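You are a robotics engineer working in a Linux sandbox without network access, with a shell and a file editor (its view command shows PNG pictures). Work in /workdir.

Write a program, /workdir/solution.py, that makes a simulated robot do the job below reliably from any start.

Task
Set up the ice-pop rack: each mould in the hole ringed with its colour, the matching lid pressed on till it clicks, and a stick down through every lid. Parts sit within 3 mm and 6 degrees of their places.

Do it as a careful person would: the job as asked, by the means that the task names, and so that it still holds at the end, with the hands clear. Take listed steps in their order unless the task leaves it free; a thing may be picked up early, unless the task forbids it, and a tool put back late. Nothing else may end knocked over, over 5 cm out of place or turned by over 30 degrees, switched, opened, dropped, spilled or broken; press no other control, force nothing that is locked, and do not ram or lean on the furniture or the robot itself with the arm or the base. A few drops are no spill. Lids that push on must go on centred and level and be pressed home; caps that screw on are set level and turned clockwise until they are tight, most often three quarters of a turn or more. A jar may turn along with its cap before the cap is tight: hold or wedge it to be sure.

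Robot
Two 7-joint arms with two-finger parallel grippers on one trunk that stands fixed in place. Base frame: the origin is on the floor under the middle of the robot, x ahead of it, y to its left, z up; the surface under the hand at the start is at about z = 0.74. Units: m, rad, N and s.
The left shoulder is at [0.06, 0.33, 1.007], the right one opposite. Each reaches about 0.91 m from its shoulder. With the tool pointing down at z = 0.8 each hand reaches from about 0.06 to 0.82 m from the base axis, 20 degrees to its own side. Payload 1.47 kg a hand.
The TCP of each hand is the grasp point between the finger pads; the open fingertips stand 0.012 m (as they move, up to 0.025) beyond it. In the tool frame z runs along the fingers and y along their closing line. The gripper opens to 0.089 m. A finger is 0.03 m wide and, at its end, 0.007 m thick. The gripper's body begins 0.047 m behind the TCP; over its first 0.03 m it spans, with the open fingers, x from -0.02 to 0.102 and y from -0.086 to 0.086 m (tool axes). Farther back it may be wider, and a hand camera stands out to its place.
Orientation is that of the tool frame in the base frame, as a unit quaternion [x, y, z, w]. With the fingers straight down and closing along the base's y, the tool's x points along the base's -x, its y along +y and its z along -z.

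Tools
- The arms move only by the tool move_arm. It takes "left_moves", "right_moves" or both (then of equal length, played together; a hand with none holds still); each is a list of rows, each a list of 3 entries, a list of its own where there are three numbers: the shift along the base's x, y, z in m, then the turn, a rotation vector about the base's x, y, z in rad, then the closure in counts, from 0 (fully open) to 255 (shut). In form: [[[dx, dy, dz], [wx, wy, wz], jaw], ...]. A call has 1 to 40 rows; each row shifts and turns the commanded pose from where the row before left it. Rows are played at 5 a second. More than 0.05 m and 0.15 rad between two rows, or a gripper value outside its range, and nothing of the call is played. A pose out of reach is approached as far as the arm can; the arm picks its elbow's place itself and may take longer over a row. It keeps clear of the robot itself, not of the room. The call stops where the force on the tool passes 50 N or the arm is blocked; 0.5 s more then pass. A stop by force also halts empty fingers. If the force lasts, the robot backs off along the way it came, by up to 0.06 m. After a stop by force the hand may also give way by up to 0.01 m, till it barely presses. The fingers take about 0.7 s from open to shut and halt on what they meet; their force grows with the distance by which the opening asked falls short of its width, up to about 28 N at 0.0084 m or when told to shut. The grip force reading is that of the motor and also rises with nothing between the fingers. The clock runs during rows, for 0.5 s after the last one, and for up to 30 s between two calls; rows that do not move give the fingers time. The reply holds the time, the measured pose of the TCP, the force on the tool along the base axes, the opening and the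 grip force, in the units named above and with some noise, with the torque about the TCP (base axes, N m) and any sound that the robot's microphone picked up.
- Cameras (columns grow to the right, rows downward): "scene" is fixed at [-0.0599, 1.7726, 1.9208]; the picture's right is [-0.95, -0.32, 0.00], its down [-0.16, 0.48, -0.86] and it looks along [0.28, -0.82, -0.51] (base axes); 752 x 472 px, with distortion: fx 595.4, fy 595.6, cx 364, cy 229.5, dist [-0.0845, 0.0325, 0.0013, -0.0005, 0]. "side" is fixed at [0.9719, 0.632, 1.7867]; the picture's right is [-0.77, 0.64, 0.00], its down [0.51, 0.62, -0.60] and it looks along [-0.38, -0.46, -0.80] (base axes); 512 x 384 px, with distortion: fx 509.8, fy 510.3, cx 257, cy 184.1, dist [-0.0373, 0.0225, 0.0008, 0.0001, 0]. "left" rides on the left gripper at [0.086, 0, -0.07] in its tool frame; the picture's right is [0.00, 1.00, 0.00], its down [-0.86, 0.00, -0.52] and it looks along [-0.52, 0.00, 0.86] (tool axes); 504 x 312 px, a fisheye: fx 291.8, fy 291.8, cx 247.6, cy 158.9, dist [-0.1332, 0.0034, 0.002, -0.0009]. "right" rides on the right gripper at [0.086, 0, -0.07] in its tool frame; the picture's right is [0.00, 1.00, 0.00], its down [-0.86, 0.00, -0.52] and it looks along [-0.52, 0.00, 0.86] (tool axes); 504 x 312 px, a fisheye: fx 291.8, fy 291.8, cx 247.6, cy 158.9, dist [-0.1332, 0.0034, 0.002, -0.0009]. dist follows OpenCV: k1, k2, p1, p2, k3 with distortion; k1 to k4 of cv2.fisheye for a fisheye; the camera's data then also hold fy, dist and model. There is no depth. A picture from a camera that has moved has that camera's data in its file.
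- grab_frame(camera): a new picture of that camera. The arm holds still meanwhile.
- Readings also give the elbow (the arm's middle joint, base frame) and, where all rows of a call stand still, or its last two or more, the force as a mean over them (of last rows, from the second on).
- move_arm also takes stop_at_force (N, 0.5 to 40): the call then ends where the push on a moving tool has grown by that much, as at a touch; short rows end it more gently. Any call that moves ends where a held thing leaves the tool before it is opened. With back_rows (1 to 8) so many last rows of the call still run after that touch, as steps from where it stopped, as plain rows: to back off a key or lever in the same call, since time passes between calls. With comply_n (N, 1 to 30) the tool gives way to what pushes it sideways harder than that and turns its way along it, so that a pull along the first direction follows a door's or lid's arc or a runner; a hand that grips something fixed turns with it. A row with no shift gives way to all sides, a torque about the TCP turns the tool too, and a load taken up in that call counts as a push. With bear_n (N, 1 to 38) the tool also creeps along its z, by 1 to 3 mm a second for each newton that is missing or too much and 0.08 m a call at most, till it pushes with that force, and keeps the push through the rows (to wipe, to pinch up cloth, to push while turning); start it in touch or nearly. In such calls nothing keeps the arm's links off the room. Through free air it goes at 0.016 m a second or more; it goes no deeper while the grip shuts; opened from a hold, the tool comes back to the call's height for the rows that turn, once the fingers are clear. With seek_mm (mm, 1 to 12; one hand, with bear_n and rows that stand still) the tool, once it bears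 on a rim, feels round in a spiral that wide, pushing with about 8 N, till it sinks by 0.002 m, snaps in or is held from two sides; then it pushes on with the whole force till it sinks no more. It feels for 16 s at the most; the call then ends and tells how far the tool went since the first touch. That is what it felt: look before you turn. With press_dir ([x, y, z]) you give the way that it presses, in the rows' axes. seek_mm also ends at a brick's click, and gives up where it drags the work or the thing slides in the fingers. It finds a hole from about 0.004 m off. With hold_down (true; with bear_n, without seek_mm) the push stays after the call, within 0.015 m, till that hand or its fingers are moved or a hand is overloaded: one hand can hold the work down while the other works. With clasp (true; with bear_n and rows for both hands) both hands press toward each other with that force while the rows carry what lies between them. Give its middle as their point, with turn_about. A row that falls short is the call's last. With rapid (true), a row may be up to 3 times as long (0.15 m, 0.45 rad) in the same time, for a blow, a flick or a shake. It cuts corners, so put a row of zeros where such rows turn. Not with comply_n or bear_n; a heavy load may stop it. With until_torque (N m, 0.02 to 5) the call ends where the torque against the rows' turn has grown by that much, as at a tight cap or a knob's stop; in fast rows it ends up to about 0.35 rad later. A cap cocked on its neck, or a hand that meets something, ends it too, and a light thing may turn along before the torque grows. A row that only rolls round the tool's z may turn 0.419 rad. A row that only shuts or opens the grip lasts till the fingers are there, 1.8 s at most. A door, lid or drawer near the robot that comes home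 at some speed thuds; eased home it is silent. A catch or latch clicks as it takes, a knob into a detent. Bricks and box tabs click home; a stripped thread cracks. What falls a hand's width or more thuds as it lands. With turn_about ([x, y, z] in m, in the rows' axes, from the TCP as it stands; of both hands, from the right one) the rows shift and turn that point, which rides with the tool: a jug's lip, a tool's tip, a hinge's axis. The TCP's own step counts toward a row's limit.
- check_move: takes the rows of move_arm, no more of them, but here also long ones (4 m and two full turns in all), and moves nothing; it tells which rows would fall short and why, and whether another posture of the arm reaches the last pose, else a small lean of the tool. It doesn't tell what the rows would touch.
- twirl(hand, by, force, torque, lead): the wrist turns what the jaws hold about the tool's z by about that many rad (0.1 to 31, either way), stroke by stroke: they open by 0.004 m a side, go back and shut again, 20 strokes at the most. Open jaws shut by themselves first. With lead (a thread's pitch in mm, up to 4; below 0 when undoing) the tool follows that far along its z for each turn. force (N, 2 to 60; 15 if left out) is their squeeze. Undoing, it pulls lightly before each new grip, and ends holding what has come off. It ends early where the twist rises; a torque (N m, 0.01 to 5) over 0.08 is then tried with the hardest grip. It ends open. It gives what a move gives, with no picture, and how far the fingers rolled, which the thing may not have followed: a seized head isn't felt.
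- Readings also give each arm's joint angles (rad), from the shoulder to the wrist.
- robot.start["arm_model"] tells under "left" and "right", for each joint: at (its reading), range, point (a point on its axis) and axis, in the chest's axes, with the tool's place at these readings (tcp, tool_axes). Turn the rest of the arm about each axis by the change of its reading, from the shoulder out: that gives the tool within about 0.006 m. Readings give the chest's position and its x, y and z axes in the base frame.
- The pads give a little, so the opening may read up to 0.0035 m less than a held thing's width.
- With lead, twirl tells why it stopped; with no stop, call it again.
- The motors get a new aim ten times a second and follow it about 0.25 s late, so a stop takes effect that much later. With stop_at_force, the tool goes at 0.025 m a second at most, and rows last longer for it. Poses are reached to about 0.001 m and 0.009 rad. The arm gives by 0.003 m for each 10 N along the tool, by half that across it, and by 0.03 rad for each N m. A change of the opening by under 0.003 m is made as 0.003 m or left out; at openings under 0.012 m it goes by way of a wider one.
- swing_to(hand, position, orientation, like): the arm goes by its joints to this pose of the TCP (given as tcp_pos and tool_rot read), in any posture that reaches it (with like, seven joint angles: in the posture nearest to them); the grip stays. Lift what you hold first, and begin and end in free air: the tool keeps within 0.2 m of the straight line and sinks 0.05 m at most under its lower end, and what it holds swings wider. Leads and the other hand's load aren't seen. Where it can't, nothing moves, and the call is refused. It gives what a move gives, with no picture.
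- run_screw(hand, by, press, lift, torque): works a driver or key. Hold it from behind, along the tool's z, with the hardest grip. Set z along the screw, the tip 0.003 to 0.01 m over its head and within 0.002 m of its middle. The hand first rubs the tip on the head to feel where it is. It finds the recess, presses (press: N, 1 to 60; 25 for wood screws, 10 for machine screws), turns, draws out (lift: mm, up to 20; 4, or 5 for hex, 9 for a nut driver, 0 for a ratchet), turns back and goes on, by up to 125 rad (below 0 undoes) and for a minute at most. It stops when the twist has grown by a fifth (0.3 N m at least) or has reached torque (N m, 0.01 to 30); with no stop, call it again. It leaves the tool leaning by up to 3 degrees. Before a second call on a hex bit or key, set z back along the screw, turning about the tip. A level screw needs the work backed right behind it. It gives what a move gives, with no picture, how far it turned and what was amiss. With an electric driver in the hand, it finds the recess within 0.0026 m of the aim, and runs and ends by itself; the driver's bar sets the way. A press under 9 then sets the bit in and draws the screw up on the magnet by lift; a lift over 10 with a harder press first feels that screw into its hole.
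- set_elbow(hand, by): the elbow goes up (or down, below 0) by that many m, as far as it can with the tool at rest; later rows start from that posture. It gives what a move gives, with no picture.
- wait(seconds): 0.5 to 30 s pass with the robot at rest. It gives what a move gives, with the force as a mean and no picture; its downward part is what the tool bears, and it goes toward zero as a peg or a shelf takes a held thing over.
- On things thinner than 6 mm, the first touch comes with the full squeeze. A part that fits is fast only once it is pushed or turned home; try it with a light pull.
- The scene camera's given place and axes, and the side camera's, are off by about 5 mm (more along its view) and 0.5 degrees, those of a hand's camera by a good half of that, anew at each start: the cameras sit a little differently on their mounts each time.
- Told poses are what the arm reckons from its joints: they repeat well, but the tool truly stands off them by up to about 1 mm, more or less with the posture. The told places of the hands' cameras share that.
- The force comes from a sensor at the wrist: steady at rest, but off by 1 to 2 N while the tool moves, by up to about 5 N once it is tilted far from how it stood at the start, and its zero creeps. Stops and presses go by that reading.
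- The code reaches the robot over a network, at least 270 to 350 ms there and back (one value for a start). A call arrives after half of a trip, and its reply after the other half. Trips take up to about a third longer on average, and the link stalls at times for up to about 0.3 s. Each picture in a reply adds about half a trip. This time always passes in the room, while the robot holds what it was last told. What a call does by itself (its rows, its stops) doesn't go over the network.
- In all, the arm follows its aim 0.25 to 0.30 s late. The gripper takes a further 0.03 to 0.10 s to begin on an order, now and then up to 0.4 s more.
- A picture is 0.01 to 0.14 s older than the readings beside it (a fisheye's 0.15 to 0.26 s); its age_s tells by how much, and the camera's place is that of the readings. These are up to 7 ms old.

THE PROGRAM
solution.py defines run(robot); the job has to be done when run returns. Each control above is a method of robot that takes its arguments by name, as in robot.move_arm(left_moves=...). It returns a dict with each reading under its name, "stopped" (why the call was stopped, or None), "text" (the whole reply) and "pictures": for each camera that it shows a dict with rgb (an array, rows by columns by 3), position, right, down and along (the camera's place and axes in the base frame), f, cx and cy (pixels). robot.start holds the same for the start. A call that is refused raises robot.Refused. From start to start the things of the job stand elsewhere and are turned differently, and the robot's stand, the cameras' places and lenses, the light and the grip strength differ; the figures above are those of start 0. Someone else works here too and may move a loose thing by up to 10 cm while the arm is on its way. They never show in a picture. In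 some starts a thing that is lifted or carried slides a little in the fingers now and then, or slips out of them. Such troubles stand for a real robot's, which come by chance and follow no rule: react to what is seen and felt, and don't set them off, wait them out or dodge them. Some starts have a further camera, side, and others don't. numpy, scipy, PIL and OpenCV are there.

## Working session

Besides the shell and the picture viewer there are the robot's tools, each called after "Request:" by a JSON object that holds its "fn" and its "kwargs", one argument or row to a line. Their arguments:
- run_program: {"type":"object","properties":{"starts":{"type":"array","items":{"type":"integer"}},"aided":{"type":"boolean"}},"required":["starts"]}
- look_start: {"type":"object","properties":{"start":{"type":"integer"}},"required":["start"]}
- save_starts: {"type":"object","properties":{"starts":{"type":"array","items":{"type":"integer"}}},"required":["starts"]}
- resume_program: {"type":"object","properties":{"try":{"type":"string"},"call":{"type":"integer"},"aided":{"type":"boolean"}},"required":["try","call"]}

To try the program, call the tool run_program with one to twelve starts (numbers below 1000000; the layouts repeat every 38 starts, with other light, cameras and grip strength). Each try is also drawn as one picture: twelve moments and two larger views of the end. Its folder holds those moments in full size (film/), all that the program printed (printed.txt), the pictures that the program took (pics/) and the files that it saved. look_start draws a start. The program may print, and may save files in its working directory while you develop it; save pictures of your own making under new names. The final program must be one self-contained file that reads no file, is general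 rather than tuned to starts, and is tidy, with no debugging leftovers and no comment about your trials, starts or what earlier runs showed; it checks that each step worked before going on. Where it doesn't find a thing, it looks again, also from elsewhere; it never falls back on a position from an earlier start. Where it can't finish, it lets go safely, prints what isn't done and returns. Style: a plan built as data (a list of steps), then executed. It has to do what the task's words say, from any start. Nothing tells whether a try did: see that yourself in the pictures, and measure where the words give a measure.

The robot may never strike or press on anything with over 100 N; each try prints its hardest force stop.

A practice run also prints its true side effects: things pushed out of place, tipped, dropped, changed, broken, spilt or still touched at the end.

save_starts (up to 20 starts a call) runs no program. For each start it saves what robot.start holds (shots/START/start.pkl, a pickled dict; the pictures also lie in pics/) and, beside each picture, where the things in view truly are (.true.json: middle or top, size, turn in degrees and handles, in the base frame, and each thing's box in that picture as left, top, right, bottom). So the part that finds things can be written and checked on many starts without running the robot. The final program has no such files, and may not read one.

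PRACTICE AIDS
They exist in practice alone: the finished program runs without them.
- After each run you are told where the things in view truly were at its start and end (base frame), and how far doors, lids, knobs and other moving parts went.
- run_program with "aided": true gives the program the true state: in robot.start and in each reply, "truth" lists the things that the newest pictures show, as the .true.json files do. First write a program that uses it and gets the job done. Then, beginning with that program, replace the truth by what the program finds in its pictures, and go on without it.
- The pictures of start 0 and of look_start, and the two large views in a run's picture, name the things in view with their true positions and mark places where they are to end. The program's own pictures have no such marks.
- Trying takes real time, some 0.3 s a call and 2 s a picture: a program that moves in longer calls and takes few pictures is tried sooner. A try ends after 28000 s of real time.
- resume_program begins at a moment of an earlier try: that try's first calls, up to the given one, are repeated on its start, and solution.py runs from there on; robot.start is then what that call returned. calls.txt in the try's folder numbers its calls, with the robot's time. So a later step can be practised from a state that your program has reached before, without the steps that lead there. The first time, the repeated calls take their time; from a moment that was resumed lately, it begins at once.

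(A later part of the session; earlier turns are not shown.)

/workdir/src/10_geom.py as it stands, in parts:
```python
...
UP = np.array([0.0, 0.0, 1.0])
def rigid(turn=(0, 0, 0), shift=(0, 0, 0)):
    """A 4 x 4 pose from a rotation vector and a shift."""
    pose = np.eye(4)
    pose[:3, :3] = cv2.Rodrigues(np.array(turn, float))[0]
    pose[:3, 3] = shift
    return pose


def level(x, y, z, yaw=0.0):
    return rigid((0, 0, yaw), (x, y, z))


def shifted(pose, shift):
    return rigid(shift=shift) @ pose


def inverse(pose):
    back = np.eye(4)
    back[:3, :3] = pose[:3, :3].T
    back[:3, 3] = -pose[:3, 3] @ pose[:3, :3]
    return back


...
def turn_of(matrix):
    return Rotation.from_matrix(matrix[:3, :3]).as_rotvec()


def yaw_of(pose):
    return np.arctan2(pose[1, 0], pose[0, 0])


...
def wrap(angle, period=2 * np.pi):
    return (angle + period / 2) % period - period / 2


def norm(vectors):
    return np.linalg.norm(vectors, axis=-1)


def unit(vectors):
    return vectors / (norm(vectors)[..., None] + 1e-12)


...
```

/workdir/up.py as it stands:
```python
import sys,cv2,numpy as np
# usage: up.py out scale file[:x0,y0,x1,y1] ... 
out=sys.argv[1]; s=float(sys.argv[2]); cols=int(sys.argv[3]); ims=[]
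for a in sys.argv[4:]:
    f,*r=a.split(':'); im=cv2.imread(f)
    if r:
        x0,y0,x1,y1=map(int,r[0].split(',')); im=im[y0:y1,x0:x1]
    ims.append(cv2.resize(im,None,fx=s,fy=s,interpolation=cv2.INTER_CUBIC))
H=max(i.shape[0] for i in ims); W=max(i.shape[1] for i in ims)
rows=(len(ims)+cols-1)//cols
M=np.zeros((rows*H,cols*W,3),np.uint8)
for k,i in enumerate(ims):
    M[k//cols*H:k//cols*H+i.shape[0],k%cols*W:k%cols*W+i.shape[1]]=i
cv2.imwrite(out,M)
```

View /workdir/v/a.png

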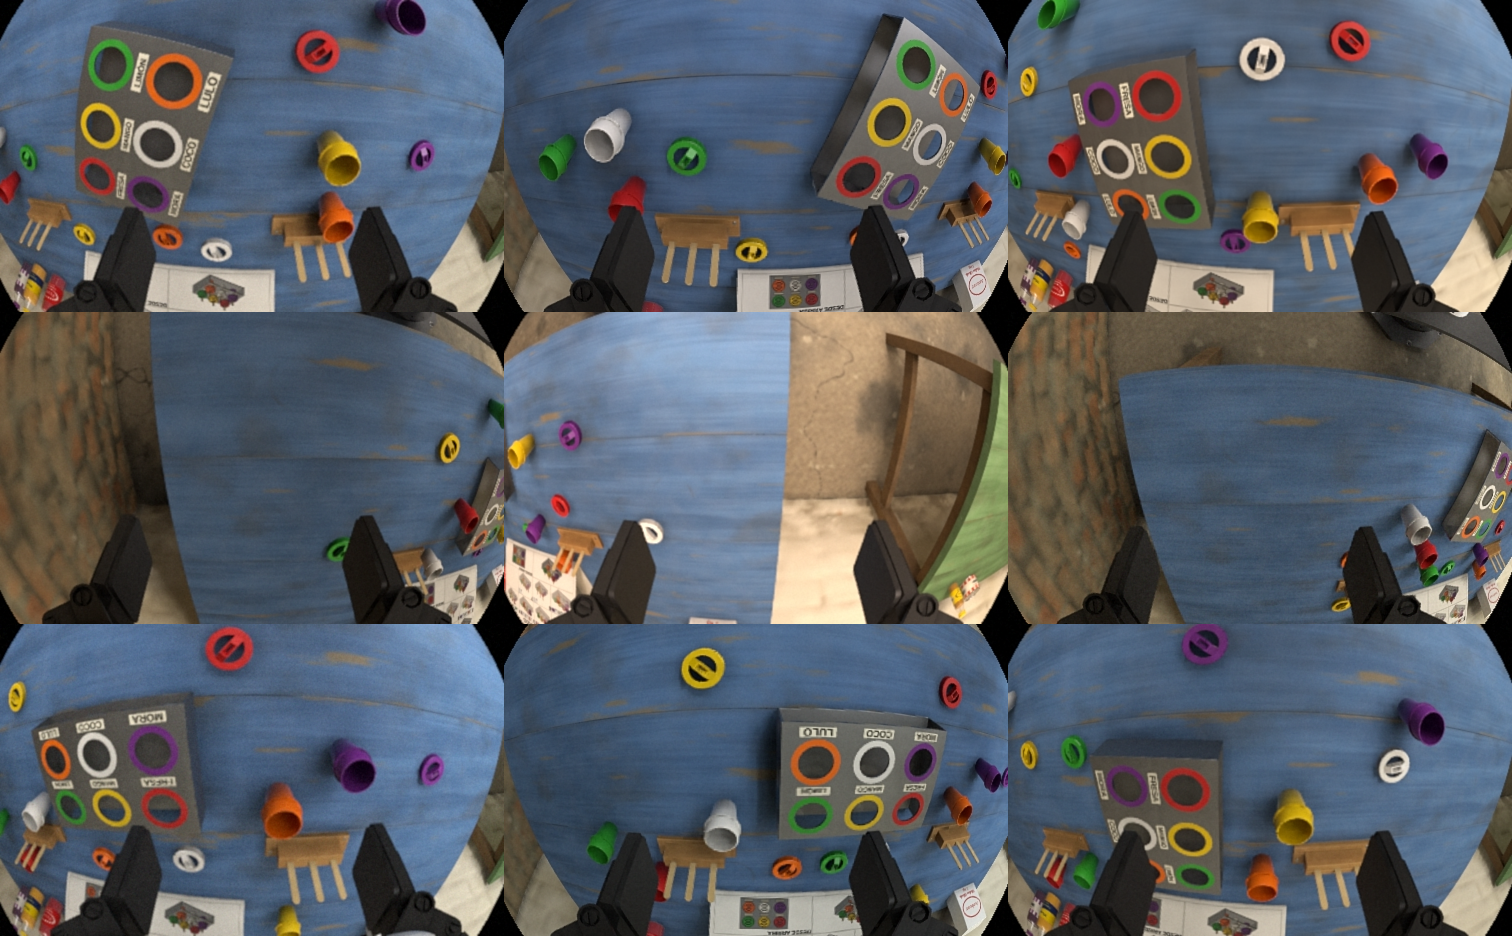

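```bash
cd /workdir && python up.py v/b.png 1 3 runs/004_start0/{m0,m1,m3,m5,l0,l1,l3,l6,s0,s2,s4,s8}.png; python - <<'E'
import pickle
for s in range(38):
    d=pickle.load(open(f'/workdir/shots/{s}/start.pkl','rb'))
    print(s,d['left_tcp_pos'],d['left_tool_rot'],d['left_joint angles'][6],d['right_tcp_pos'],d['right_tool_rot'],d['right_joint angles'][6],d['chest position'])
E
```

```text
0 [0.4262, 0.18, 1.0137] [0.0, 1.0, -0.001, 0.0] -2.686 [0.4341, -0.1613, 1.0036] [0.0, 1.0, 0.0, 0.0] -2.452 [-0.0001, 0.0, 1.007]
1 [0.3554, 0.6006, 1.1014] [0.0, 1.0, 0.0, 0.0] 2.409 [0.4278, -0.177, 1.0677] [0.001, 1.0, 0.0, 0.001] -2.433 [0.0001, 0.0, 1.007]
2 [0.4439, 0.1285, 1.0504] [0.002, 1.0, 0.001, -0.001] -2.592 [0.42, -0.1944, 1.0649] [0.0, 1.0, 0.0, 0.001] -2.426 [-0.0001, 0.0001, 1.0071]
3 [0.4439, 0.1321, 1.0275] [0.0, 1.0, 0.0, -0.001] -2.616 [0.3305, -0.6252, 1.0184] [0.0, 1.0, 0.0, 0.0] 2.327 [0.0001, 0.0, 1.0071]
4 [0.4474, 0.6709, 1.0494] [0.0, 1.0, 0.0, 0.0] 2.395 [0.4119, -0.2099, 1.0257] [0.0, 1.0, 0.0, 0.0] -2.416 [0.0002, -0.0001, 1.0069]
5 [0.3772, 0.5746, 1.0657] [-0.001, 1.0, 0.0, 0.0] 2.491 [0.3262, -0.6295, 1.0028] [0.0, 1.0, 0.0, 0.0] 2.405 [0.0002, 0.0002, 1.0071]
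6 [0.4443, 0.6744, 0.9799] [0.0, 1.0, 0.0, 0.0] 2.379 [0.4221, -0.1902, 1.0622] [0.0, 1.0, 0.0, 0.001] -2.426 [0.0001, -0.0001, 1.0069]
7 [0.3996, 0.5418, 1.0536] [0.0, 1.0, 0.0, 0.0] 2.567 [0.2954, -0.6538, 1.0367] [0.0, 1.0, 0.0, 0.0] 2.267 [-0.0002, 0.0001, 1.007]
8 [0.4598, 0.6567, 1.034] [0.0, 1.0, 0.0, 0.0] 2.433 [0.398, -0.2362, 1.0586] [0.0, 1.0, 0.001, 0.001] -2.423 [-0.0001, 0.0002, 1.0071]
9 [0.3665, 0.1404, 1.0831] [-0.001, 1.0, -0.001, 0.0] -2.417 [0.4597, -0.1893, 1.0085] [0.0, 1.0, 0.001, 0.001] -2.358 [0.0002, 0.0001, 1.0069]
10 [0.3249, 0.6306, 1.1077] [0.0, 1.0, 0.0, 0.0] 2.358 [0.3783, -0.573, 1.0636] [-0.001, 1.0, 0.0, 0.0] 2.457 [0.0001, 0.0, 1.007]
11 [0.3612, 0.1512, 1.0981] [0.001, 1.0, 0.0, 0.0] -2.423 [0.4007, -0.2315, 1.0522] [0.001, 1.0, 0.0, 0.0] -2.419 [0.0001, 0.0002, 1.0071]
12 [0.4389, 0.1466, 1.0084] [0.0, 1.0, 0.0, 0.0] -2.653 [0.4165, -0.2016, 1.0309] [0.0, 1.0, 0.0, 0.0] -2.419 [0.0001, 0.0001, 1.0071]
13 [0.3543, 0.6013, 1.0451] [-0.001, 1.0, 0.001, -0.001] 2.363 [0.4338, -0.1614, 1.0208] [0.0, 1.0, 0.0, 0.0] -2.452 [0.0001, -0.0, 1.0069]
14 [0.4489, 0.6694, 1.048] [0.0, 1.0, 0.0, 0.0] 2.4 [0.4096, -0.2155, 1.0828] [0.0, 1.0, -0.001, 0.001] -2.433 [-0.0002, 0.0001, 1.0069]
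15 [0.4496, 0.1113, 1.0522] [0.0, 1.0, 0.0, 0.0] -2.623 [0.4117, -0.2102, 1.0373] [0.003, 1.0, 0.0, -0.001] -2.407 [0.0001, 0.0002, 1.0071]
16 [0.3463, 0.1815, 1.1066] [0.001, 1.0, 0.0, 0.0] -2.412 [0.4459, -0.1249, 1.0422] [0.001, 1.0, 0.0, 0.0] -2.616 [-0.0001, 0.0001, 1.0071]
17 [0.4428, 0.2265, 1.0844] [0.0, 1.0, 0.0, -0.001] -2.658 [0.3506, -0.1749, 1.1045] [0.001, 1.0, 0.0, 0.0] -2.417 [-0.0, -0.0, 1.0071]
18 [0.3514, 0.6044, 1.0378] [0.0, 1.0, -0.001, -0.001] 2.351 [0.4722, -0.2321, 1.0109] [0.002, 1.0, 0.001, -0.001] -2.473 [-0.0002, 0.0002, 1.0069]
19 [0.4335, 0.1604, 1.0616] [0.0, 1.0, 0.002, 0.0] -2.662 [0.4556, -0.3372, 1.0494] [0.0, 1.0, -0.001, 0.001] 2.691 [0.0, 0.0, 1.0069]
20 [0.4413, 0.1398, 1.0652] [0.0, 1.0, 0.0, 0.0] -2.615 [0.4606, -0.2483, 1.0232] [0.001, 1.0, 0.0, 0.0] -2.409 [0.0, -0.0, 1.007]
21 [0.4131, 0.208, 1.0168] [0.001, 1.0, 0.0, 0.0] -2.716 [0.4254, -0.1811, 1.0827] [0.002, 1.0, 0.002, -0.001] -2.435 [0.0001, -0.0001, 1.0069]
22 [0.4405, 0.1447, 1.0568] [-0.001, 1.0, 0.0, 0.001] -2.482 [0.3672, -0.2815, 1.1077] [0.0, 1.0, 0.0, -0.001] -2.583 [-0.0, -0.0002, 1.007]
23 [0.4529, 0.0947, 1.0035] [0.0, 1.0, 0.0, 0.0] -2.606 [0.4014, -0.2295, 1.0394] [0.0, 1.0, 0.0, 0.0] -2.412 [-0.0002, -0.0, 1.007]
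24 [0.4607, 0.0454, 1.0112] [0.001, 1.0, 0.0, 0.0] -2.519 [0.4638, -0.3234, 1.0215] [0.0, 1.0, 0.0, 0.0] -2.752 [0.0001, -0.0002, 1.007]
25 [0.3486, 0.608, 1.0307] [0.0, 1.0, 0.0, 0.0] 2.34 [0.4437, -0.6756, 0.9795] [-0.001, 1.0, -0.001, 0.001] 2.363 [0.0002, -0.0, 1.0069]
26 [0.454, 0.6632, 1.0211] [0.0, 1.0, -0.001, 0.0] 2.384 [0.4038, -0.2261, 1.1058] [0.0, 1.0, 0.0, 0.0] -2.436 [0.0, 0.0, 1.0069]
27 [0.4661, 0.2069, 1.0126] [0.0, 1.0, 0.0, 0.0] -2.618 [0.3542, -0.6018, 1.02] [0.0, 1.0, 0.0, 0.0] 2.361 [-0.0, -0.0, 1.0071]
28 [0.3184, 0.6363, 1.0049] [-0.001, 1.0, -0.001, 0.001] 2.285 [0.3834, -0.5661, 1.1023] [0.0, 1.0, 0.0, 0.0] 2.475 [0.0001, -0.0001, 1.007]
29 [0.4331, 0.1619, 1.0254] [0.001, 1.0, 0.0, 0.0] -2.669 [0.3475, -0.6094, 1.0478] [0.0, 1.0, -0.001, 0.001] 2.337 [0.0001, 0.0, 1.007]
30 [0.379, 0.0988, 1.0656] [0.0, 1.0, 0.0, 0.001] -2.454 [0.3678, -0.2797, 1.0821] [-0.001, 1.0, 0.0, 0.0] -2.433 [0.0001, -0.0001, 1.007]
31 [0.5083, 0.0897, 1.0409] [0.0, 1.0, 0.0, 0.0] -2.616 [0.3618, -0.2882, 1.0896] [0.0, 1.0, 0.0, 0.0] -2.421 [-0.0001, 0.0001, 1.007]
32 [0.4635, 0.6526, 1.0522] [0.001, 1.0, -0.001, 0.0] 2.442 [0.4032, -0.2275, 1.1042] [0.002, 1.0, 0.001, 0.0] -2.433 [0.0002, -0.0, 1.007]
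33 [0.3741, 0.1148, 1.0659] [0.0, 1.0, 0.001, 0.0] -2.414 [0.4129, -0.2086, 1.0397] [0.001, 1.0, -0.001, 0.001] -2.41 [0.0001, 0.0001, 1.007]
34 [0.4301, 0.172, 1.032] [0.0, 1.0, 0.0, 0.0] -2.677 [0.4397, -0.1444, 1.0113] [-0.001, 1.0, 0.0, 0.001] -2.475 [0.0001, -0.0, 1.007]
35 [0.4376, 0.1511, 1.0528] [0.0, 1.0, 0.0, 0.0] -2.655 [0.3448, -0.1847, 1.1085] [-0.001, 1.0, 0.0, 0.0] -2.403 [0.0001, 0.0001, 1.0069]
36 [0.3803, 0.2634, 1.1083] [0.001, 1.0, 0.0, 0.001] -2.231 [0.3835, -0.5661, 1.106] [0.0, 1.0, 0.0, 0.0] 2.471 [-0.0, 0.0, 1.0068]
37 [0.4956, 0.6069, 0.9993] [0.0, 1.0, 0.0, 0.0] 2.525 [0.4043, -0.2256, 1.084] [0.0, 1.0, 0.0, 0.0] -2.429 [0.0002, -0.0, 1.0069]
```

View /workdir/v/b.png

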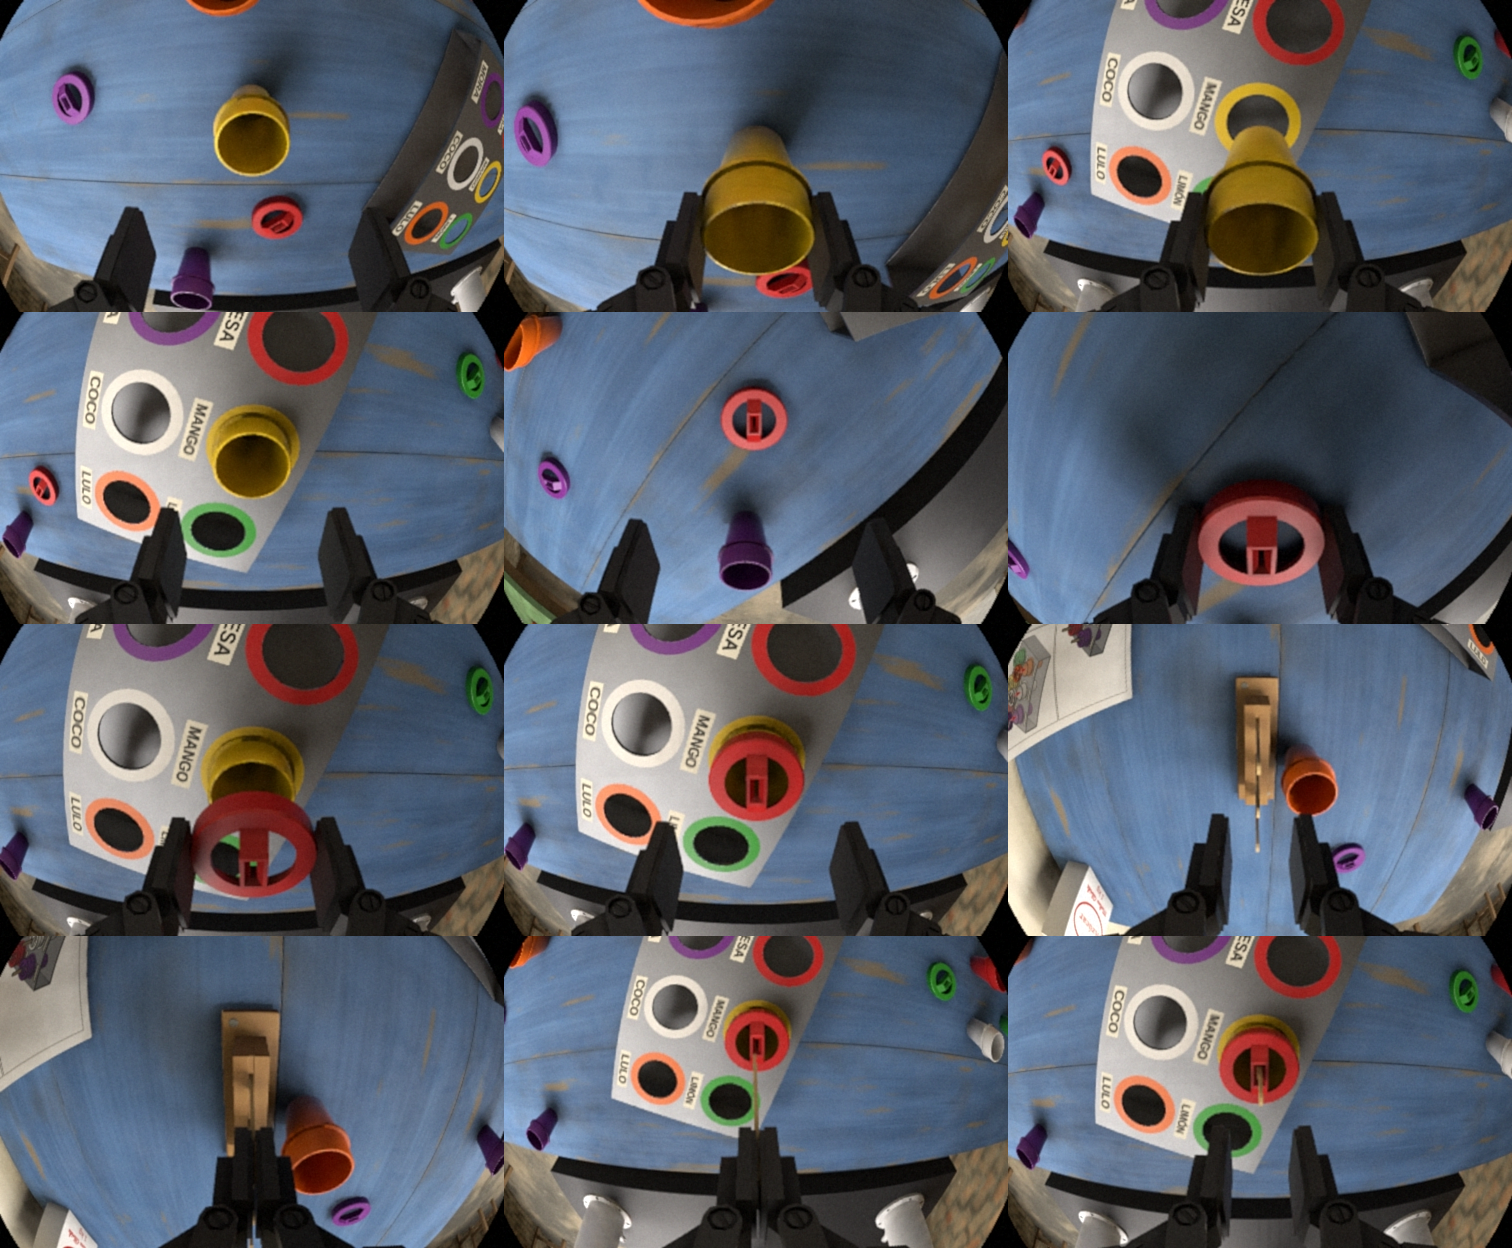

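```bash
cd /workdir && mkdir -p old && mv m?.py cal_*.pkl a.txt old/ && cat runs/005_start0/printed.txt | cut -c1-260 | tail -60; head -c 1500 shots/0/pics/000_left.true.json
```

```text
go [ 0.543 -0.247  0.9  ] t 36.2 [0.5427, -0.2482, 0.9003] F [-0.1, 0.0, -0.1] w 0.0536 27.5 el 1.288 q7 0.403 None [] []
go [0.3911 0.0261 0.88  ] t 39.3 [0.3915, 0.0271, 0.8797] F [0.1, 0.0, -0.1] w 0.0536 28.2 el 1.2871 q7 -0.122 None [] []
   T 15 green slotted lid [0.392, 0.028, 0.865] -151.0 0 [0.855, 0.875]
go [0.3951 0.0261 0.853 ] t 41.2 [0.3953, 0.0257, 0.8526] F [0.1, 0.0, 0.0] w 0.0536 27.8 el 1.2811 q7 -0.143 None [] []
rel [0, 0, -0.02]{'stop_at_force': 3} t 43.1 [0.3955, 0.0259, 0.8477] F [0.0, 0.0, 0.3] w 0.0536 28.0 el 1.2797 q7 -0.147 stopped in row 5 (right hand): the force on the tool changed [] ['stopped in row 5 (right hand)']
go [0.3941 0.0261 0.853 ] t 44.5 [0.3943, 0.0267, 0.853] F [0.0, 0.1, -0.3] w 0.0536 28.1 el 1.2811 q7 -0.14 None [] []
rel [0, 0, -0.02]{'stop_at_force': 3} t 46.5 [0.394, 0.0262, 0.8474] F [-0.1, 0.0, -0.1] w 0.0536 27.0 el 1.2801 q7 -0.141 stopped in row 5 (right hand): the force on the tool changed [] ['stopped in row 5 (right hand)']
go [0.3931 0.0261 0.853 ] t 47.8 [0.3925, 0.0261, 0.853] F [-0.1, -0.1, -0.2] w 0.0536 27.8 el 1.282 q7 -0.145 None [] []
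rel [0, 0, -0.02]{'stop_at_force': 3} t 49.7 [0.393, 0.0265, 0.8465] F [-0.2, -0.3, 0.0] w 0.0536 28.1 el 1.2801 q7 -0.148 stopped in row 5 (right hand): the force on the tool changed [] ['stopped in row 5 (right hand)']
go [0.3911 0.0291 0.853 ] t 51.1 [0.3908, 0.029, 0.8527] F [-0.1, -0.2, -0.2] w 0.0536 27.2 el 1.2821 q7 -0.138 None [] []
rel [0, 0, -0.02]{'stop_at_force': 3} t 53.0 [0.3911, 0.0294, 0.848] F [-0.1, -0.1, 0.5] w 0.0536 27.6 el 1.2799 q7 -0.14 stopped in row 5 (right hand): the force on the tool changed [] ['stopped in row 5 (right hand)']
go [0.3911 0.0281 0.853 ] t 54.3 [0.3909, 0.0272, 0.8531] F [-0.2, 0.0, -0.2] w 0.0536 27.5 el 1.2819 q7 -0.127 None [] []
rel [0, 0, -0.02]{'stop_at_force': 3} t 56.4 [0.3911, 0.0275, 0.8468] F [-0.1, -0.2, 0.2] w 0.0536 28.2 el 1.2801 q7 -0.133 stopped in row 6 (right hand): the force on the tool changed [] ['stopped in row 6 (right hand)']
go [0.3911 0.0261 0.853 ] t 57.7 [0.3915, 0.0263, 0.8532] F [0.0, -0.1, -0.1] w 0.0536 28.0 el 1.2822 q7 -0.145 None [] []
rel [0, 0, -0.02]{'stop_at_force': 3} t 59.8 [0.3915, 0.026, 0.8454] F [-0.2, -0.1, 0.0] w 0.0536 27.4 el 1.2799 q7 -0.15 stopped in row 6 (right hand): the force on the tool changed [] ['stopped in row 6 (right hand)']
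   T 15 green slotted lid [0.392, 0.027, 0.831] -151.0 1 [0.821, 0.842]
rel [0, 0, -0.002]{} t 61.9 [0.3909, 0.0259, 0.8433] F [0.4, -0.3, 0.0] w 0.0536 28.1 el 1.2799 q7 -0.15 None [] ['left_mean force', 'right_mean force']
rel [0, 0, -0.002]{} t 63.4 [0.391, 0.0259, 0.8414] F [0.2, -0.3, 0.1] w 0.0536 28.2 el 1.279 q7 -0.152 None [] ['left_mean force', 'right_mean force']
rel [0, 0, -0.002]{} t 65.0 [0.391, 0.0261, 0.8405] F [0.3, -0.4, 2.1] w 0.0536 27.2 el 1.279 q7 -0.152 None [] ['left_mean force', 'right_mean force']
rel [0, 0, -0.002]{} t 66.6 [0.3912, 0.0261, 0.8402] F [-0.7, -1.2, 4.8] w 0.0536 28.3 el 1.279 q7 -0.15 None [] ['left_mean force', 'right_mean force']
rel [0, 0, -0.002]{} t 68.2 [0.3913, 0.0261, 0.84] F [-2.0, -2.6, 8.7] w 0.0536 28.0 el 1.279 q7 -0.15 None [] ['left_mean force', 'right_mean force']
rel [0, 0, -0.002]{} t 69.7 [0.3916, 0.0261, 0.8396] F [-3.5, -4.3, 12.6] w 0.0536 27.5 el 1.2792 q7 -0.154 None [] ['left_mean force', 'right_mean force']
rel [0, 0, -0.002]{} t 71.3 [0.3915, 0.026, 0.8385] F [-4.6, -5.5, 15.3] w 0.0531 27.7 el 1.2791 q7 -0.155 None ['heard: snap'] ['left_mean force', 'right_mean force', 'heard']
rel [0, 0, -0.002]{} t 72.8 [0.3916, 0.026, 0.8385] F [-6.0, -6.8, 19.3] w 0.0536 28.2 el 1.2791 q7 -0.155 None [] ['left_mean force', 'right_mean force']
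rel [0, 0, -0.002]{} t 74.5 [0.3917, 0.0261, 0.8384] F [-7.1, -8.2, 23.0] w 0.0531 27.8 el 1.2791 q7 -0.159 None [] ['left_mean force', 'right_mean force']
rel [0, 0, -0.002]{} t 76.2 [0.3924, 0.0268, 0.835] F [-4.1, -5.4, 18.1] w 0.0531 27.6 el 1.278 q7 -0.159 None [] ['left_mean force', 'right_mean force']
rel [0, 0, -0.002]{} t 77.7 [0.3924, 0.0268, 0.835] F [-5.9, -7.3, 22.3] w 0.0531 27.4 el 1.278 q7 -0.159 None [] ['left_mean force', 'right_mean force']
rel [0, 0, -0.002]{} t 79.2 [0.3925, 0.0269, 0.8347] F [-7.0, -8.5, 25.4] w 0.0531 27.3 el 1.278 q7 -0.161 None [] ['left_mean force', 'right_mean force']
   T 5 green ice-pop mould [0.392, 0.026, 0.787] 150.0 0 [0.75, 0.824]
   T 15 green slotted lid [0.392, 0.026, 0.825] -153.0 0 [0.815, 0.834]
rel [0, 0, 0.024]{} t 81.9 [0.3912, 0.0256, 0.8462] F [-0.2, 0.1, -0.2] w 0.0531 27.5 el 1.2809 q7 -0.145 None [] ['left_mean force', 'right_mean force']
rel [0, 0, 0.02]{} t 84.0 [0.3907, 0.0264, 0.8657] F [-0.2, 0.1, -0.2] w 0.0531 26.8 el 1.2851 q7 -0.127 None [] ['left_mean force', 'right_mean force']
   T 5 green ice-pop mould [0.39, 0.026, 0.818] 150.0 0 [0.781, 0.855]
   T 15 green slotted lid [0.39, 0.026, 0.856] -153.0 0 [0.846, 0.865]
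rel [0, 0, -0.025]{'stop_at_force': 3} t 87.6 [0.3913, 0.0264, 0.8407] F [-0.3, 0.0, -0.1] w 0.0531 27.8 el 1.2791 q7 -0.147 None [] []
rel [0, 0, 0]{} t 89.4 [0.3914, 0.0264, 0.841] F [-0.2, 0.1, 0.2] w 0.0683 0.0 el 1.2791 q7 -0.147 None [] ['left_mean force', 'right_mean force']
go [0.3911 0.0261 0.9   ] t 91.0 [0.391, 0.0255, 0.9004] F [-0.3, -0.2, 0.1] w 0.0683 0.0 el 1.2909 q7 -0.096 None [] []
   T 0 ice-pop rack [0.482, 0.042, 0.77] 160.0 0 [0.74, 0.8]
   T 5 green ice-pop mould [0.391, 0.026, 0.787] 150.0 0 [0.75, 0.824]
   T 15 green slotted lid [0.391, 0.026, 0.825] -153.0 0 [0.815, 0.834]
t: 91.0
left_tcp_pos: [0.3996, 0.5003, 1.0496]
left_tool_rot: [-0.172, 0.985, -0.001, 0.001]
left_force: [-0.1, 0.1, -0.3]
left_ft_torque: [-0.01, -0.01, 0.0]
left_gripper_width: 0.0888
left_grip_force: 0.1
left_joint angles: [0.361, -0.456, -0.672, 2.135, -0.281, 1.377, -3.0]
left_elbow: [-0.0141, 0.3932, 1.288]
right_tcp_pos: [0.391, 0.0255, 0.9004]
right_tool_rot: [0.907, 0.422, 0.001, -0.001]
right_force: [-0.3, -0.2, 0.1]
right_ft_torque: [0.02, -0.07, 0.0]
right_gripper_width: 0.0683
right_grip_force: 0.0
right_joint angles: [1.175, 0.134, -0.365, 2.089, 0.061, 0.925, -0.096]
right_elbow: [0.111, -0.2559, 1.2909]
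right joints allow a turn about the tool's z of: [3.142, -2.967]
chest position: [-0.0001, 0.0, 1.007]
chest axes: [[1.0, 0.0, 0.0], [0.0, 1.0, 0.0], [0.0, 0.0, 1.0]]
{"time_s": 0.0, "things": [{"name": "ice-pop rack", "centre": [0.482, 0.042, 0.77], "size": [0.246, 0.172, 0.06], "yaw": 160.0, "tilt": 0, "foot_top_z": [0.74, 0.8], "box": [77, 4, 236, 230]}, {"name": "red ice-pop mould", "centre": [0.596, -0.336, 0.777], "size": [0.05, 0.05, 0.074], "yaw": 46.0, "tilt": 0, "foot_top_z": [0.74, 0.814], "box": [-3, 169, 23, 209]}, {"name": "lolly stick", "centre": [0.672, 0.323, 0.807], "size": [0.01, 0.002, 0.114], "yaw": -90.0, "tilt": 1, "foot_top_z": [0.75, 0.864], "box": [331, 240, 356, 280]}, {"name": "yellow ice-pop mould", "centre": [0.519, 0.291, 0.777], "size": [0.05, 0.05, 0.074], "yaw": -105.0, "tilt": 0, "foot_top_z": [0.74, 0.814], "box": [317, 130, 360, 186]}, {"name": "lolly stick", "centre": [0.672, 0.289, 0.807], "size": [0.01, 0.002, 0.114], "yaw": -90.0, "tilt": 1, "foot_top_z": [0.75, 0.864], "box": [310, 239, 333, 281]}, {"name": "green ice-pop mould", "centre": [0.519, -0.452, 0.777], "size": [0.05, 0.05, 0.074], "yaw": 150.0, "tilt": 0, "foot_top_z": [0.74, 0.814], "box": [-27, 146, -12, 174]}, {"name": "lolly stick", "centre": [0.672, 0.255, 0.807], "size": [0.01, 0.002, 0.114], "yaw": -90.0, "tilt": 1, "foot_top_z": [0.75, 0.864], "box": [291, 240, 309, 283]}, {"name": "purple ice-pop mould", "centre": [0.323, 0.357, 0.777], "size": [0.05, 0.05, 0.074], "yaw": -95.0, "tilt": 0, "foot_top_z": [0.74, 0.814], "box": [367, -15, 434, 45]}, {"name": "lolly stick", "centre": [0.672, -0.213, 0.807], "size": [0.01, 0.002, 0.1
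```

```bash
cd /workdir && cat > src/00_head.py <<'E'
"""Sets up the ice-pop rack: moulds into their holes, lids pressed on, a stick through every lid.

Everything is found with the two hand cameras, by fitting solid models of the parts to the pictures.
"""
import functools
import itertools

import cv2
import numpy as np
from scipy import ndimage
from scipy.spatial import ConvexHull
from scipy.spatial.transform import Rotation


class Setback(Exception):
    """A step did not go as meant; the scene has to be looked at again."""


E
cat > src/40_arm.py <<'E'
# ----------------------------------------------------------------- arms

UPPER_ARM, FOREARM, FOREARM_BEND = 0.2977, 0.3512, np.radians(12.75)
WRIST_OFFSET, TOOL_LENGTH = 0.076, 0.2465
MAX_STRETCH = 0.634
ROLL_RANGE = np.radians([35, 325])
OPENINGS = [0.0, 0.004, 0.026, 0.051, 0.061, 0.068, 0.0888]
JAW_COUNTS = [255, 245, 180, 110, 80, 60, 0]
TIP_LENGTHS = [0.025, 0.025, 0.025, 0.0227, 0.0211, 0.0196, 0.0125]
OPEN, SHUT = OPENINGS[-1], OPENINGS[0]


def tip_length(opening):
    """How far the fingertips stand beyond the TCP."""
    return np.interp(opening, OPENINGS, TIP_LENGTHS)


def tool_pose(point, yaw, tilt=0.0):
    """The tool pointing down; a positive tilt swings the fingers away from the camera's side."""
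    return level(*point, yaw) @ rigid((0, np.pi - tilt, 0))


def lean_and_yaw(pose):
    """Splits a tool's orientation into a yaw about the vertical and the lean that follows it."""
    axis = np.cross(-UP, pose[:3, 2])
    lean = unit(axis) * np.arctan2(norm(axis), -pose[2, 2])
    return lean, yaw_of(rigid(-lean) @ pose) + np.pi


class Arm:
    def __init__(self, robot, side):
        start = robot.start
        self.robot, self.side = robot, side
        self.sign = 1 if side == "left" else -1
        self.shoulder = np.add(start["chest position"], start["arm_model"][side]["point"][0])
        self.read(start)
        self.jaw = OPEN
        self.told_mount = inverse(self.pose) @ camera_pose(start["pictures"][side])
        self.mount = self.told_mount.copy()

    def read(self, reply):
        side = self.side
        self.pose = rigid(Rotation.from_quat(reply[side + "_tool_rot"]).as_rotvec(), reply[side + "_tcp_pos"])
        self.opening = reply[side + "_gripper_width"]
        self.force = np.array(reply.get(side + "_mean force", reply[side + "_force"]))
        self.roll = np.pi + self.sign * reply[side + "_joint angles"][6]
        self.elbow = np.array(reply[side + "_elbow"])
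        self.heard = str(reply.get("heard", ""))

    def posture(self, poses):
        """With the elbow up: the stretch from shoulder to wrist, the last joint's roll, the elbow's place."""
        along = poses[..., :3, 2]
        flange = forearm = poses[..., :3, 3] - TOOL_LENGTH * along - self.shoulder
        for _ in range(3):
            out = unit(forearm - dot(forearm, along)[..., None] * along)
            wrist = flange - WRIST_OFFSET * out
            stretch, way = norm(wrist), unit(wrist)
            up = unit(UP - way[..., 2:] * way)
            cos = (FOREARM ** 2 + stretch ** 2 - UPPER_ARM ** 2) / (2 * FOREARM * stretch)
            drop = np.arccos(np.clip(cos, -1, 1))[..., None]
            forearm = way * np.cos(drop + FOREARM_BEND) - up * np.sin(drop + FOREARM_BEND)
        roll = np.arctan2(dot(out, -poses[..., :3, 1]), dot(out, -poses[..., :3, 0])) % (2 * np.pi)
        return stretch, roll, self.shoulder + wrist - FOREARM * (way * np.cos(drop) - up * np.sin(drop))

    def reaches(self, poses):
        stretch, roll, _ = self.posture(poses)
        return (stretch < MAX_STRETCH) & (stretch > 0.27) & (roll > ROLL_RANGE[0]) & (roll < ROLL_RANGE[1])

    def bearing(self, point):
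        return np.arctan2(point[1] - self.shoulder[1], point[0] - self.shoulder[0])

    def drawn_in(self, pose):
        """The pose, moved level toward the shoulder as far as it takes to be within reach."""
        for _ in range(4):
            excess = self.posture(pose)[0] - MAX_STRETCH
            if excess > 0:
                pose = shifted(pose, excess * unit((self.shoulder - pose[:3, 3]) * (1, 1, 0)))
        return pose

    def path(self, waypoints, stride=0.04):
        """Poses a row apart through the waypoints, turning the way that the last joint allows."""
        def coordinates(pose, roll):
            lean, yaw = lean_and_yaw(pose)
            return np.r_[pose[:3, 3], lean, roll + wrap(yaw - self.bearing(pose[:3, 3]) - roll)]

        poses, here = [], coordinates(self.pose, self.roll)
        for waypoint in waypoints:
            there = coordinates(waypoint, self.posture(waypoint)[1])
            swing = self.bearing(there) - self.bearing(here) + there[6] - here[6]
            turn = np.hypot(swing, norm(there[3:6] - here[3:6]))
            count = int(max(norm(there[:3] - here[:3]) / stride, turn / 0.12)) + 1
            for part in np.arange(1, count + 1) / count:
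                c = here + part * (there - here)
                pose = tool_pose(c[:3], c[6] + self.bearing(c))
                pose[:3, :3] = rigid(c[3:6])[:3, :3] @ pose[:3, :3]
                poses.append(self.drawn_in(pose))
            here = there
        return poses

    def play(self, poses, hold=1, **options):
        """Sends the poses as rows; tells why the call was stopped, if it was."""
        counts = int(round(np.interp(self.jaw, OPENINGS, JAW_COUNTS)))
        rows = []
        for a, b in zip([self.pose] + poses, poses):
            shift, turn = b[:3, 3] - a[:3, 3], turn_of(b @ inverse(a))
            count = int(max(norm(shift) / 0.049, norm(turn) / 0.147)) + 1
            rows += [[(shift / count).tolist(), (turn / count).tolist(), counts]] * count
        rows += [[[0, 0, 0], [0, 0, 0], counts]] * hold
        for first in range(0, len(rows), 40):
            reply = self.robot.move_arm(**{self.side + "_moves": rows[first:first + 40]}, **options)
            self.read(reply)
            if reply["stopped"]:
                return reply["stopped"]
        return None

    def go(self, *waypoints, jaw=None, stride=0.04):
        if jaw is not None:
            self.jaw = jaw
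        stopped = self.play(self.path(waypoints, stride), hold=2)
        if stopped:
            raise Setback(stopped)


E
python - <<'E'
import re
p='/workdir/src/10_geom.py'; s=open(p).read()
s=s.replace('''def unit(vectors):''','''def dot(a, b):
    return np.sum(a * b, axis=-1)


def unit(vectors):''')
open(p,'w').write(s)
E
cat > surv.py <<'E'
import pickle
def camera_pose(picture):
    axes = np.array([picture["right"], picture["down"], picture["along"]]).T
    return rigid(Rotation.from_matrix(axes).as_rotvec(), picture["position"])

def run(robot):
    arms=[Arm(robot,s) for s in('left','right')]
    rec=[]
    for a in arms: rec.append(dict(side=a.side,pic=robot.start['pictures'][a.side],pose=a.pose,opening=a.opening,truth=robot.start.get('truth')))
    S=[(0.55,0.27,1.05,50,0),(0.58,0.25,1.05,135,0),(0.60,0.22,1.05,225,0),(0.55,0.22,1.05,295,0)]
    for a in arms:
        for x,y,z,yaw,tilt in (S if (a.roll-np.pi)*a.sign<0 else S[::-1]):
            P=tool_pose((x,y*a.sign,z),np.radians(yaw*a.sign),np.radians(tilt))
            a.go(P)
            g=robot.grab_frame(camera=a.side); p=g['pictures'][a.side]
            rec.append(dict(side=a.side,pic=p,pose=a.pose,opening=a.opening,truth=g.get('truth')))
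            st,ro,el=a.posture(a.pose)
            if robot.start['left_tcp_pos'][0]==0.4262: print(a.side,yaw,'err',np.round((a.pose-P)[:3,3]*1000,1),np.round(turn_of(a.pose@inverse(P))*1000,1),'roll',np.degrees([ro,a.roll]).round(1),'elbow',np.round((a.elbow-el)*1000),'cam',np.round((camera_pose(p)-a.pose@rigid([-0.4264,-0.4264,1.5283],[0.0863,0,-0.069]))[:3,3]*1000,1))
        a.go(tool_pose((0.40,0.50*a.sign,1.05),np.pi))
    pickle.dump(dict(start={k:v for k,v in robot.start.items() if k!='pictures'},views=rec),open('survey.pkl','wb'))
E
cat src/00_head.py src/10_geom.py src/40_arm.py surv.py > solution.py
```

```text
(no output)
```

Request:
{"fn": "run_program", "kwargs": {
  "starts": [0,3,7],
  "aided": true
}}

```text
start 0: the program ran to its end; ended at 44 s after 18 calls; force stops 0; side effects: none; picture: runs/006_start0/film.png
truly, at the start (base frame, m): ice-pop rack middle [0.482, 0.042, 0.77], turned 160.0 degrees; red ice-pop mould middle [0.596, -0.336, 0.777], turned 46.0 degrees; lolly stick middle [0.672, 0.323, 0.807], turned -90.0 degrees; yellow ice-pop mould middle [0.519, 0.291, 0.777], turned -105.0 degrees; lolly stick middle [0.672, 0.289, 0.807], turned -90.0 degrees; green ice-pop mould middle [0.519, -0.452, 0.777], turned 150.0 degrees; lolly stick middle [0.672, 0.255, 0.807], turned -90.0 degrees; purple ice-pop mould middle [0.323, 0.357, 0.777], turned -95.0 degrees; lolly stick middle [0.672, -0.213, 0.807], turned -90.0 degrees; white ice-pop mould middle [0.487, -0.338, 0.777], turned -109.0 degrees; lolly stick middle [0.672, -0.247, 0.807], turned -90.0 degrees; orange ice-pop mould middle [0.624, 0.308, 0.777], turned 175.0 degrees; lolly stick middle [0.672, -0.281, 0.807], turned -90.0 degrees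; red slotted lid middle [0.394, 0.262, 0.749], turned -50.0 degrees; yellow slotted lid middle [0.73, -0.161, 0.749], turned 167.0 degrees; green slotted lid middle [0.543, -0.247, 0.749], turned 139.0 degrees
truly, at the end (base frame, m): ice-pop rack middle [0.482, 0.042, 0.77], turned 160.0 degrees; red ice-pop mould middle [0.596, -0.336, 0.777], turned 46.0 degrees; lolly stick middle [0.672, 0.323, 0.807], turned -90.0 degrees; yellow ice-pop mould middle [0.519, 0.291, 0.777], turned -105.0 degrees; lolly stick middle [0.672, 0.289, 0.807], turned -90.0 degrees; green ice-pop mould middle [0.519, -0.452, 0.777], turned 150.0 degrees; lolly stick middle [0.672, 0.255, 0.807], turned -90.0 degrees; purple ice-pop mould middle [0.323, 0.357, 0.777], turned -95.0 degrees; lolly stick middle [0.672, -0.213, 0.807], turned -90.0 degrees; white ice-pop mould middle [0.487, -0.338, 0.777], turned -109.0 degrees; lolly stick middle [0.672, -0.247, 0.807], turned -90.0 degrees; orange ice-pop mould middle [0.624, 0.308, 0.777], turned 175.0 degrees; lolly stick middle [0.672, -0.281, 0.807], turned -90.0 degrees; red slotted lid middle [0.394, 0.262, 0.749], turned -50.0 degrees; yellow slotted lid middle [0.73, -0.161, 0.749], turned 167.0 degrees; green slotted lid middle [0.543, -0.247, 0.749], turned 139.0 degrees
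left 50 err [ 0.1  0.  -0.5] [-3.5  2.8 -1.7] roll [56.7 55.9] elbow [-1. -5.  0.] cam [-1.1  0.9 -0.7]
left 135 err [ 0.1  0.4 -0.5] [ 0.8  1.8 -0.5] roll [143.7 140.8] elbow [ -2. -16.  -0.] cam [-0.8  0.9 -0.2]
left 225 err [-0.1 -0.3 -0.3] [0.  0.  3.1] roll [236.7 230.6] elbow [ -5. -33.  -2.] cam [-1.   0.6 -0.4]
left 295 err [ 0.4  0.4 -0.7] [-1.5 -6.1 -1.6] roll [307.5 305. ] elbow [ -2. -14.  -1.] cam [-0.6  0.6 -0.5]
right 50 err [-0.4  0.5 -0.3] [0.8 1.8 3.5] roll [303.2 308. ] elbow [-2. 28. -1.] cam [-0.5 -0.1 -0.1]
right 135 err [-0.3 -0.8 -0.1] [-1.5  3.7 -1.4] roll [216.2 234.9] elbow [ -2. 104. -26.] cam [-0.6 -0.2  0. ]
right 225 err [ 0.2  0.  -0.2] [-2.9  3.4 -3.1] roll [123.2 150.1] elbow [  5. 143. -60.] cam [-0.6 -0.1  0. ]
right 295 err [-0.8  0.1 -0.4] [-8.4 -5.4  1.6] roll [52.1 88.7] elbow [  22.  201. -108.] cam [-0.1 -0.2  0.1]

start 3: the program ran to its end; ended at 43 s after 18 calls; force stops 0; side effects: none; picture: runs/006_start3/film.png
truly, at the start (base frame, m): ice-pop rack middle [0.534, -0.022, 0.77], turned 2.0 degrees; red ice-pop mould middle [0.537, -0.169, 0.777], turned 86.0 degrees; lolly stick middle [0.672, 0.273, 0.807], turned -90.0 degrees; yellow ice-pop mould middle [0.643, 0.139, 0.777], turned 112.0 degrees; lolly stick middle [0.672, 0.239, 0.807], turned -90.0 degrees; green ice-pop mould middle [0.302, -0.144, 0.777], turned -133.0 degrees; lolly stick middle [0.672, 0.205, 0.807], turned -90.0 degrees; purple ice-pop mould middle [0.538, 0.393, 0.777], turned -131.0 degrees; lolly stick middle [0.672, -0.263, 0.807], turned -90.0 degrees; white ice-pop mould middle [0.679, -0.207, 0.777], turned -42.0 degrees; lolly stick middle [0.672, -0.297, 0.807], turned -90.0 degrees; orange ice-pop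 mould middle [0.576, 0.305, 0.777], turned -21.0 degrees; lolly stick middle [0.672, -0.331, 0.807], turned -90.0 degrees; red slotted lid middle [0.393, 0.251, 0.749], turned -127.0 degrees; yellow slotted lid middle [0.404, -0.276, 0.749], turned 35.0 degrees; green slotted lid middle [0.621, -0.454, 0.749], turned -31.0 degrees
truly, at the end (base frame, m): ice-pop rack middle [0.534, -0.022, 0.77], turned 2.0 degrees; red ice-pop mould middle [0.537, -0.169, 0.777], turned 86.0 degrees; lolly stick middle [0.672, 0.273, 0.807], turned -90.0 degrees; yellow ice-pop mould middle [0.643, 0.139, 0.777], turned 112.0 degrees; lolly stick middle [0.672, 0.239, 0.807], turned -90.0 degrees; green ice-pop mould middle [0.302, -0.144, 0.777], turned -133.0 degrees; lolly stick middle [0.672, 0.205, 0.807], turned -90.0 degrees; purple ice-pop mould middle [0.538, 0.393, 0.777], turned -131.0 degrees; lolly stick middle [0.672, -0.263, 0.807], turned -90.0 degrees; white ice-pop mould middle [0.679, -0.207, 0.777], turned -42.0 degrees; lolly stick middle [0.672, -0.297, 0.807], turned -90.0 degrees; orange ice-pop mould middle [0.576, 0.305, 0.777], turned -21.0 degrees; lolly stick middle [0.672, -0.331, 0.807], turned -90.0 degrees; red slotted lid middle [0.393, 0.251, 0.749], turned -127.0 degrees; yellow slotted lid middle [0.404, -0.276, 0.749], turned 35.0 degrees; green slotted lid middle [0.621, -0.454, 0.749], turned -31.0 degrees

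start 7: the program ran to its end; ended at 44 s after 18 calls; force stops 0; side effects: none; picture: runs/006_start7/film.png
truly, at the start (base frame, m): ice-pop rack middle [0.463, -0.128, 0.77], turned -14.0 degrees; red ice-pop mould middle [0.595, -0.296, 0.777], turned -99.0 degrees; lolly stick middle [0.722, 0.173, 0.807], turned -90.0 degrees; yellow ice-pop mould middle [0.472, 0.083, 0.777], turned -179.0 degrees; lolly stick middle [0.722, 0.139, 0.807], turned -90.0 degrees; green ice-pop mould middle [0.678, -0.241, 0.777], turned -104.0 degrees; lolly stick middle [0.722, 0.105, 0.807], turned -90.0 degrees; purple ice-pop mould middle [0.686, 0.007, 0.777], turned 60.0 degrees; lolly stick middle [0.722, -0.363, 0.807], turned -90.0 degrees; white ice-pop mould middle [0.512, -0.361, 0.777], turned -156.0 degrees; lolly stick middle [0.722, -0.397, 0.807], turned -90.0 degrees; orange ice-pop mould middle [0.774, 0.076, 0.777], turned -107.0 degrees; lolly stick middle [0.722, -0.431, 0.807], turned -90.0 degrees; red slotted lid middle [0.63, 0.122, 0.749], turned 23.0 degrees; yellow slotted lid middle [0.811, -0.434, 0.749], turned -58.0 degrees; green slotted lid middle [0.744, -0.103, 0.749], turned -161.0 degrees
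truly, at the end (base frame, m): ice-pop rack middle [0.463, -0.128, 0.77], turned -14.0 degrees; red ice-pop mould middle [0.595, -0.296, 0.777], turned -99.0 degrees; lolly stick middle [0.722, 0.173, 0.807], turned -90.0 degrees; yellow ice-pop mould middle [0.472, 0.083, 0.777], turned -179.0 degrees; lolly stick middle [0.722, 0.139, 0.807], turned -90.0 degrees; green ice-pop mould middle [0.678, -0.241, 0.777], turned -104.0 degrees; lolly stick middle [0.722, 0.105, 0.807], turned -90.0 degrees; purple ice-pop mould middle [0.686, 0.007, 0.777], turned 60.0 degrees; lolly stick middle [0.722, -0.363, 0.807], turned -90.0 degrees; white ice-pop mould middle [0.512, -0.361, 0.777], turned -156.0 degrees; lolly stick middle [0.722, -0.397, 0.807], turned -90.0 degrees; orange ice-pop mould middle [0.774, 0.076, 0.777], turned -107.0 degrees; lolly stick middle [0.722, -0.431, 0.807], turned -90.0 degrees; red slotted lid middle [0.63, 0.122, 0.749], turned 23.0 degrees; yellow slotted lid middle [0.811, -0.434, 0.749], turned -58.0 degrees; green slotted lid middle [0.744, -0.103, 0.749], turned -161.0 degrees
```

```bash
cd /workdir; ls runs
```

```text
003_start0
004_start0
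005_start0
006_start0
006_start3
006_start7
```

```bash
cd /workdir && ls runs/006_start7 runs/006_start7/pics; cat runs/006_start7/calls.txt | cut -c1-200 | head -30; python up.py v/a.png 1 4 $(ls runs/006_start7/pics/*_{left,right}.png | grep -v 000_) $(ls runs/006_start3/pics/*_{left,right}.png | grep -v 000_)
```

```text
runs/006_start7:
calls.txt
film
film.png
pics
printed.txt
solution.py
survey.pkl

runs/006_start7/pics:
000_left.json
000_left.png
000_right.json
000_right.png
000_scene.json
000_scene.png
000_side.json
000_side.png
002_left.json
002_left.png
005_left.json
005_left.png
007_left.json
007_left.png
010_left.json
010_left.png
014_right.json
014_right.png
017_right.json
017_right.png
019_right.json
019_right.png
022_right.json
022_right.png
1 3.1 s move_arm
2 3.4 s grab_frame
3 7.0 s move_arm
4 7.3 s grab_frame
5 11.5 s move_arm
6 11.9 s grab_frame
7 15.9 s move_arm
8 16.3 s grab_frame
9 21.5 s move_arm
10 25.4 s move_arm
11 25.7 s grab_frame
12 29.4 s move_arm
13 29.7 s grab_frame
14 33.9 s move_arm
15 34.2 s grab_frame
16 38.2 s move_arm
17 38.5 s grab_frame
18 43.7 s move_arm
```

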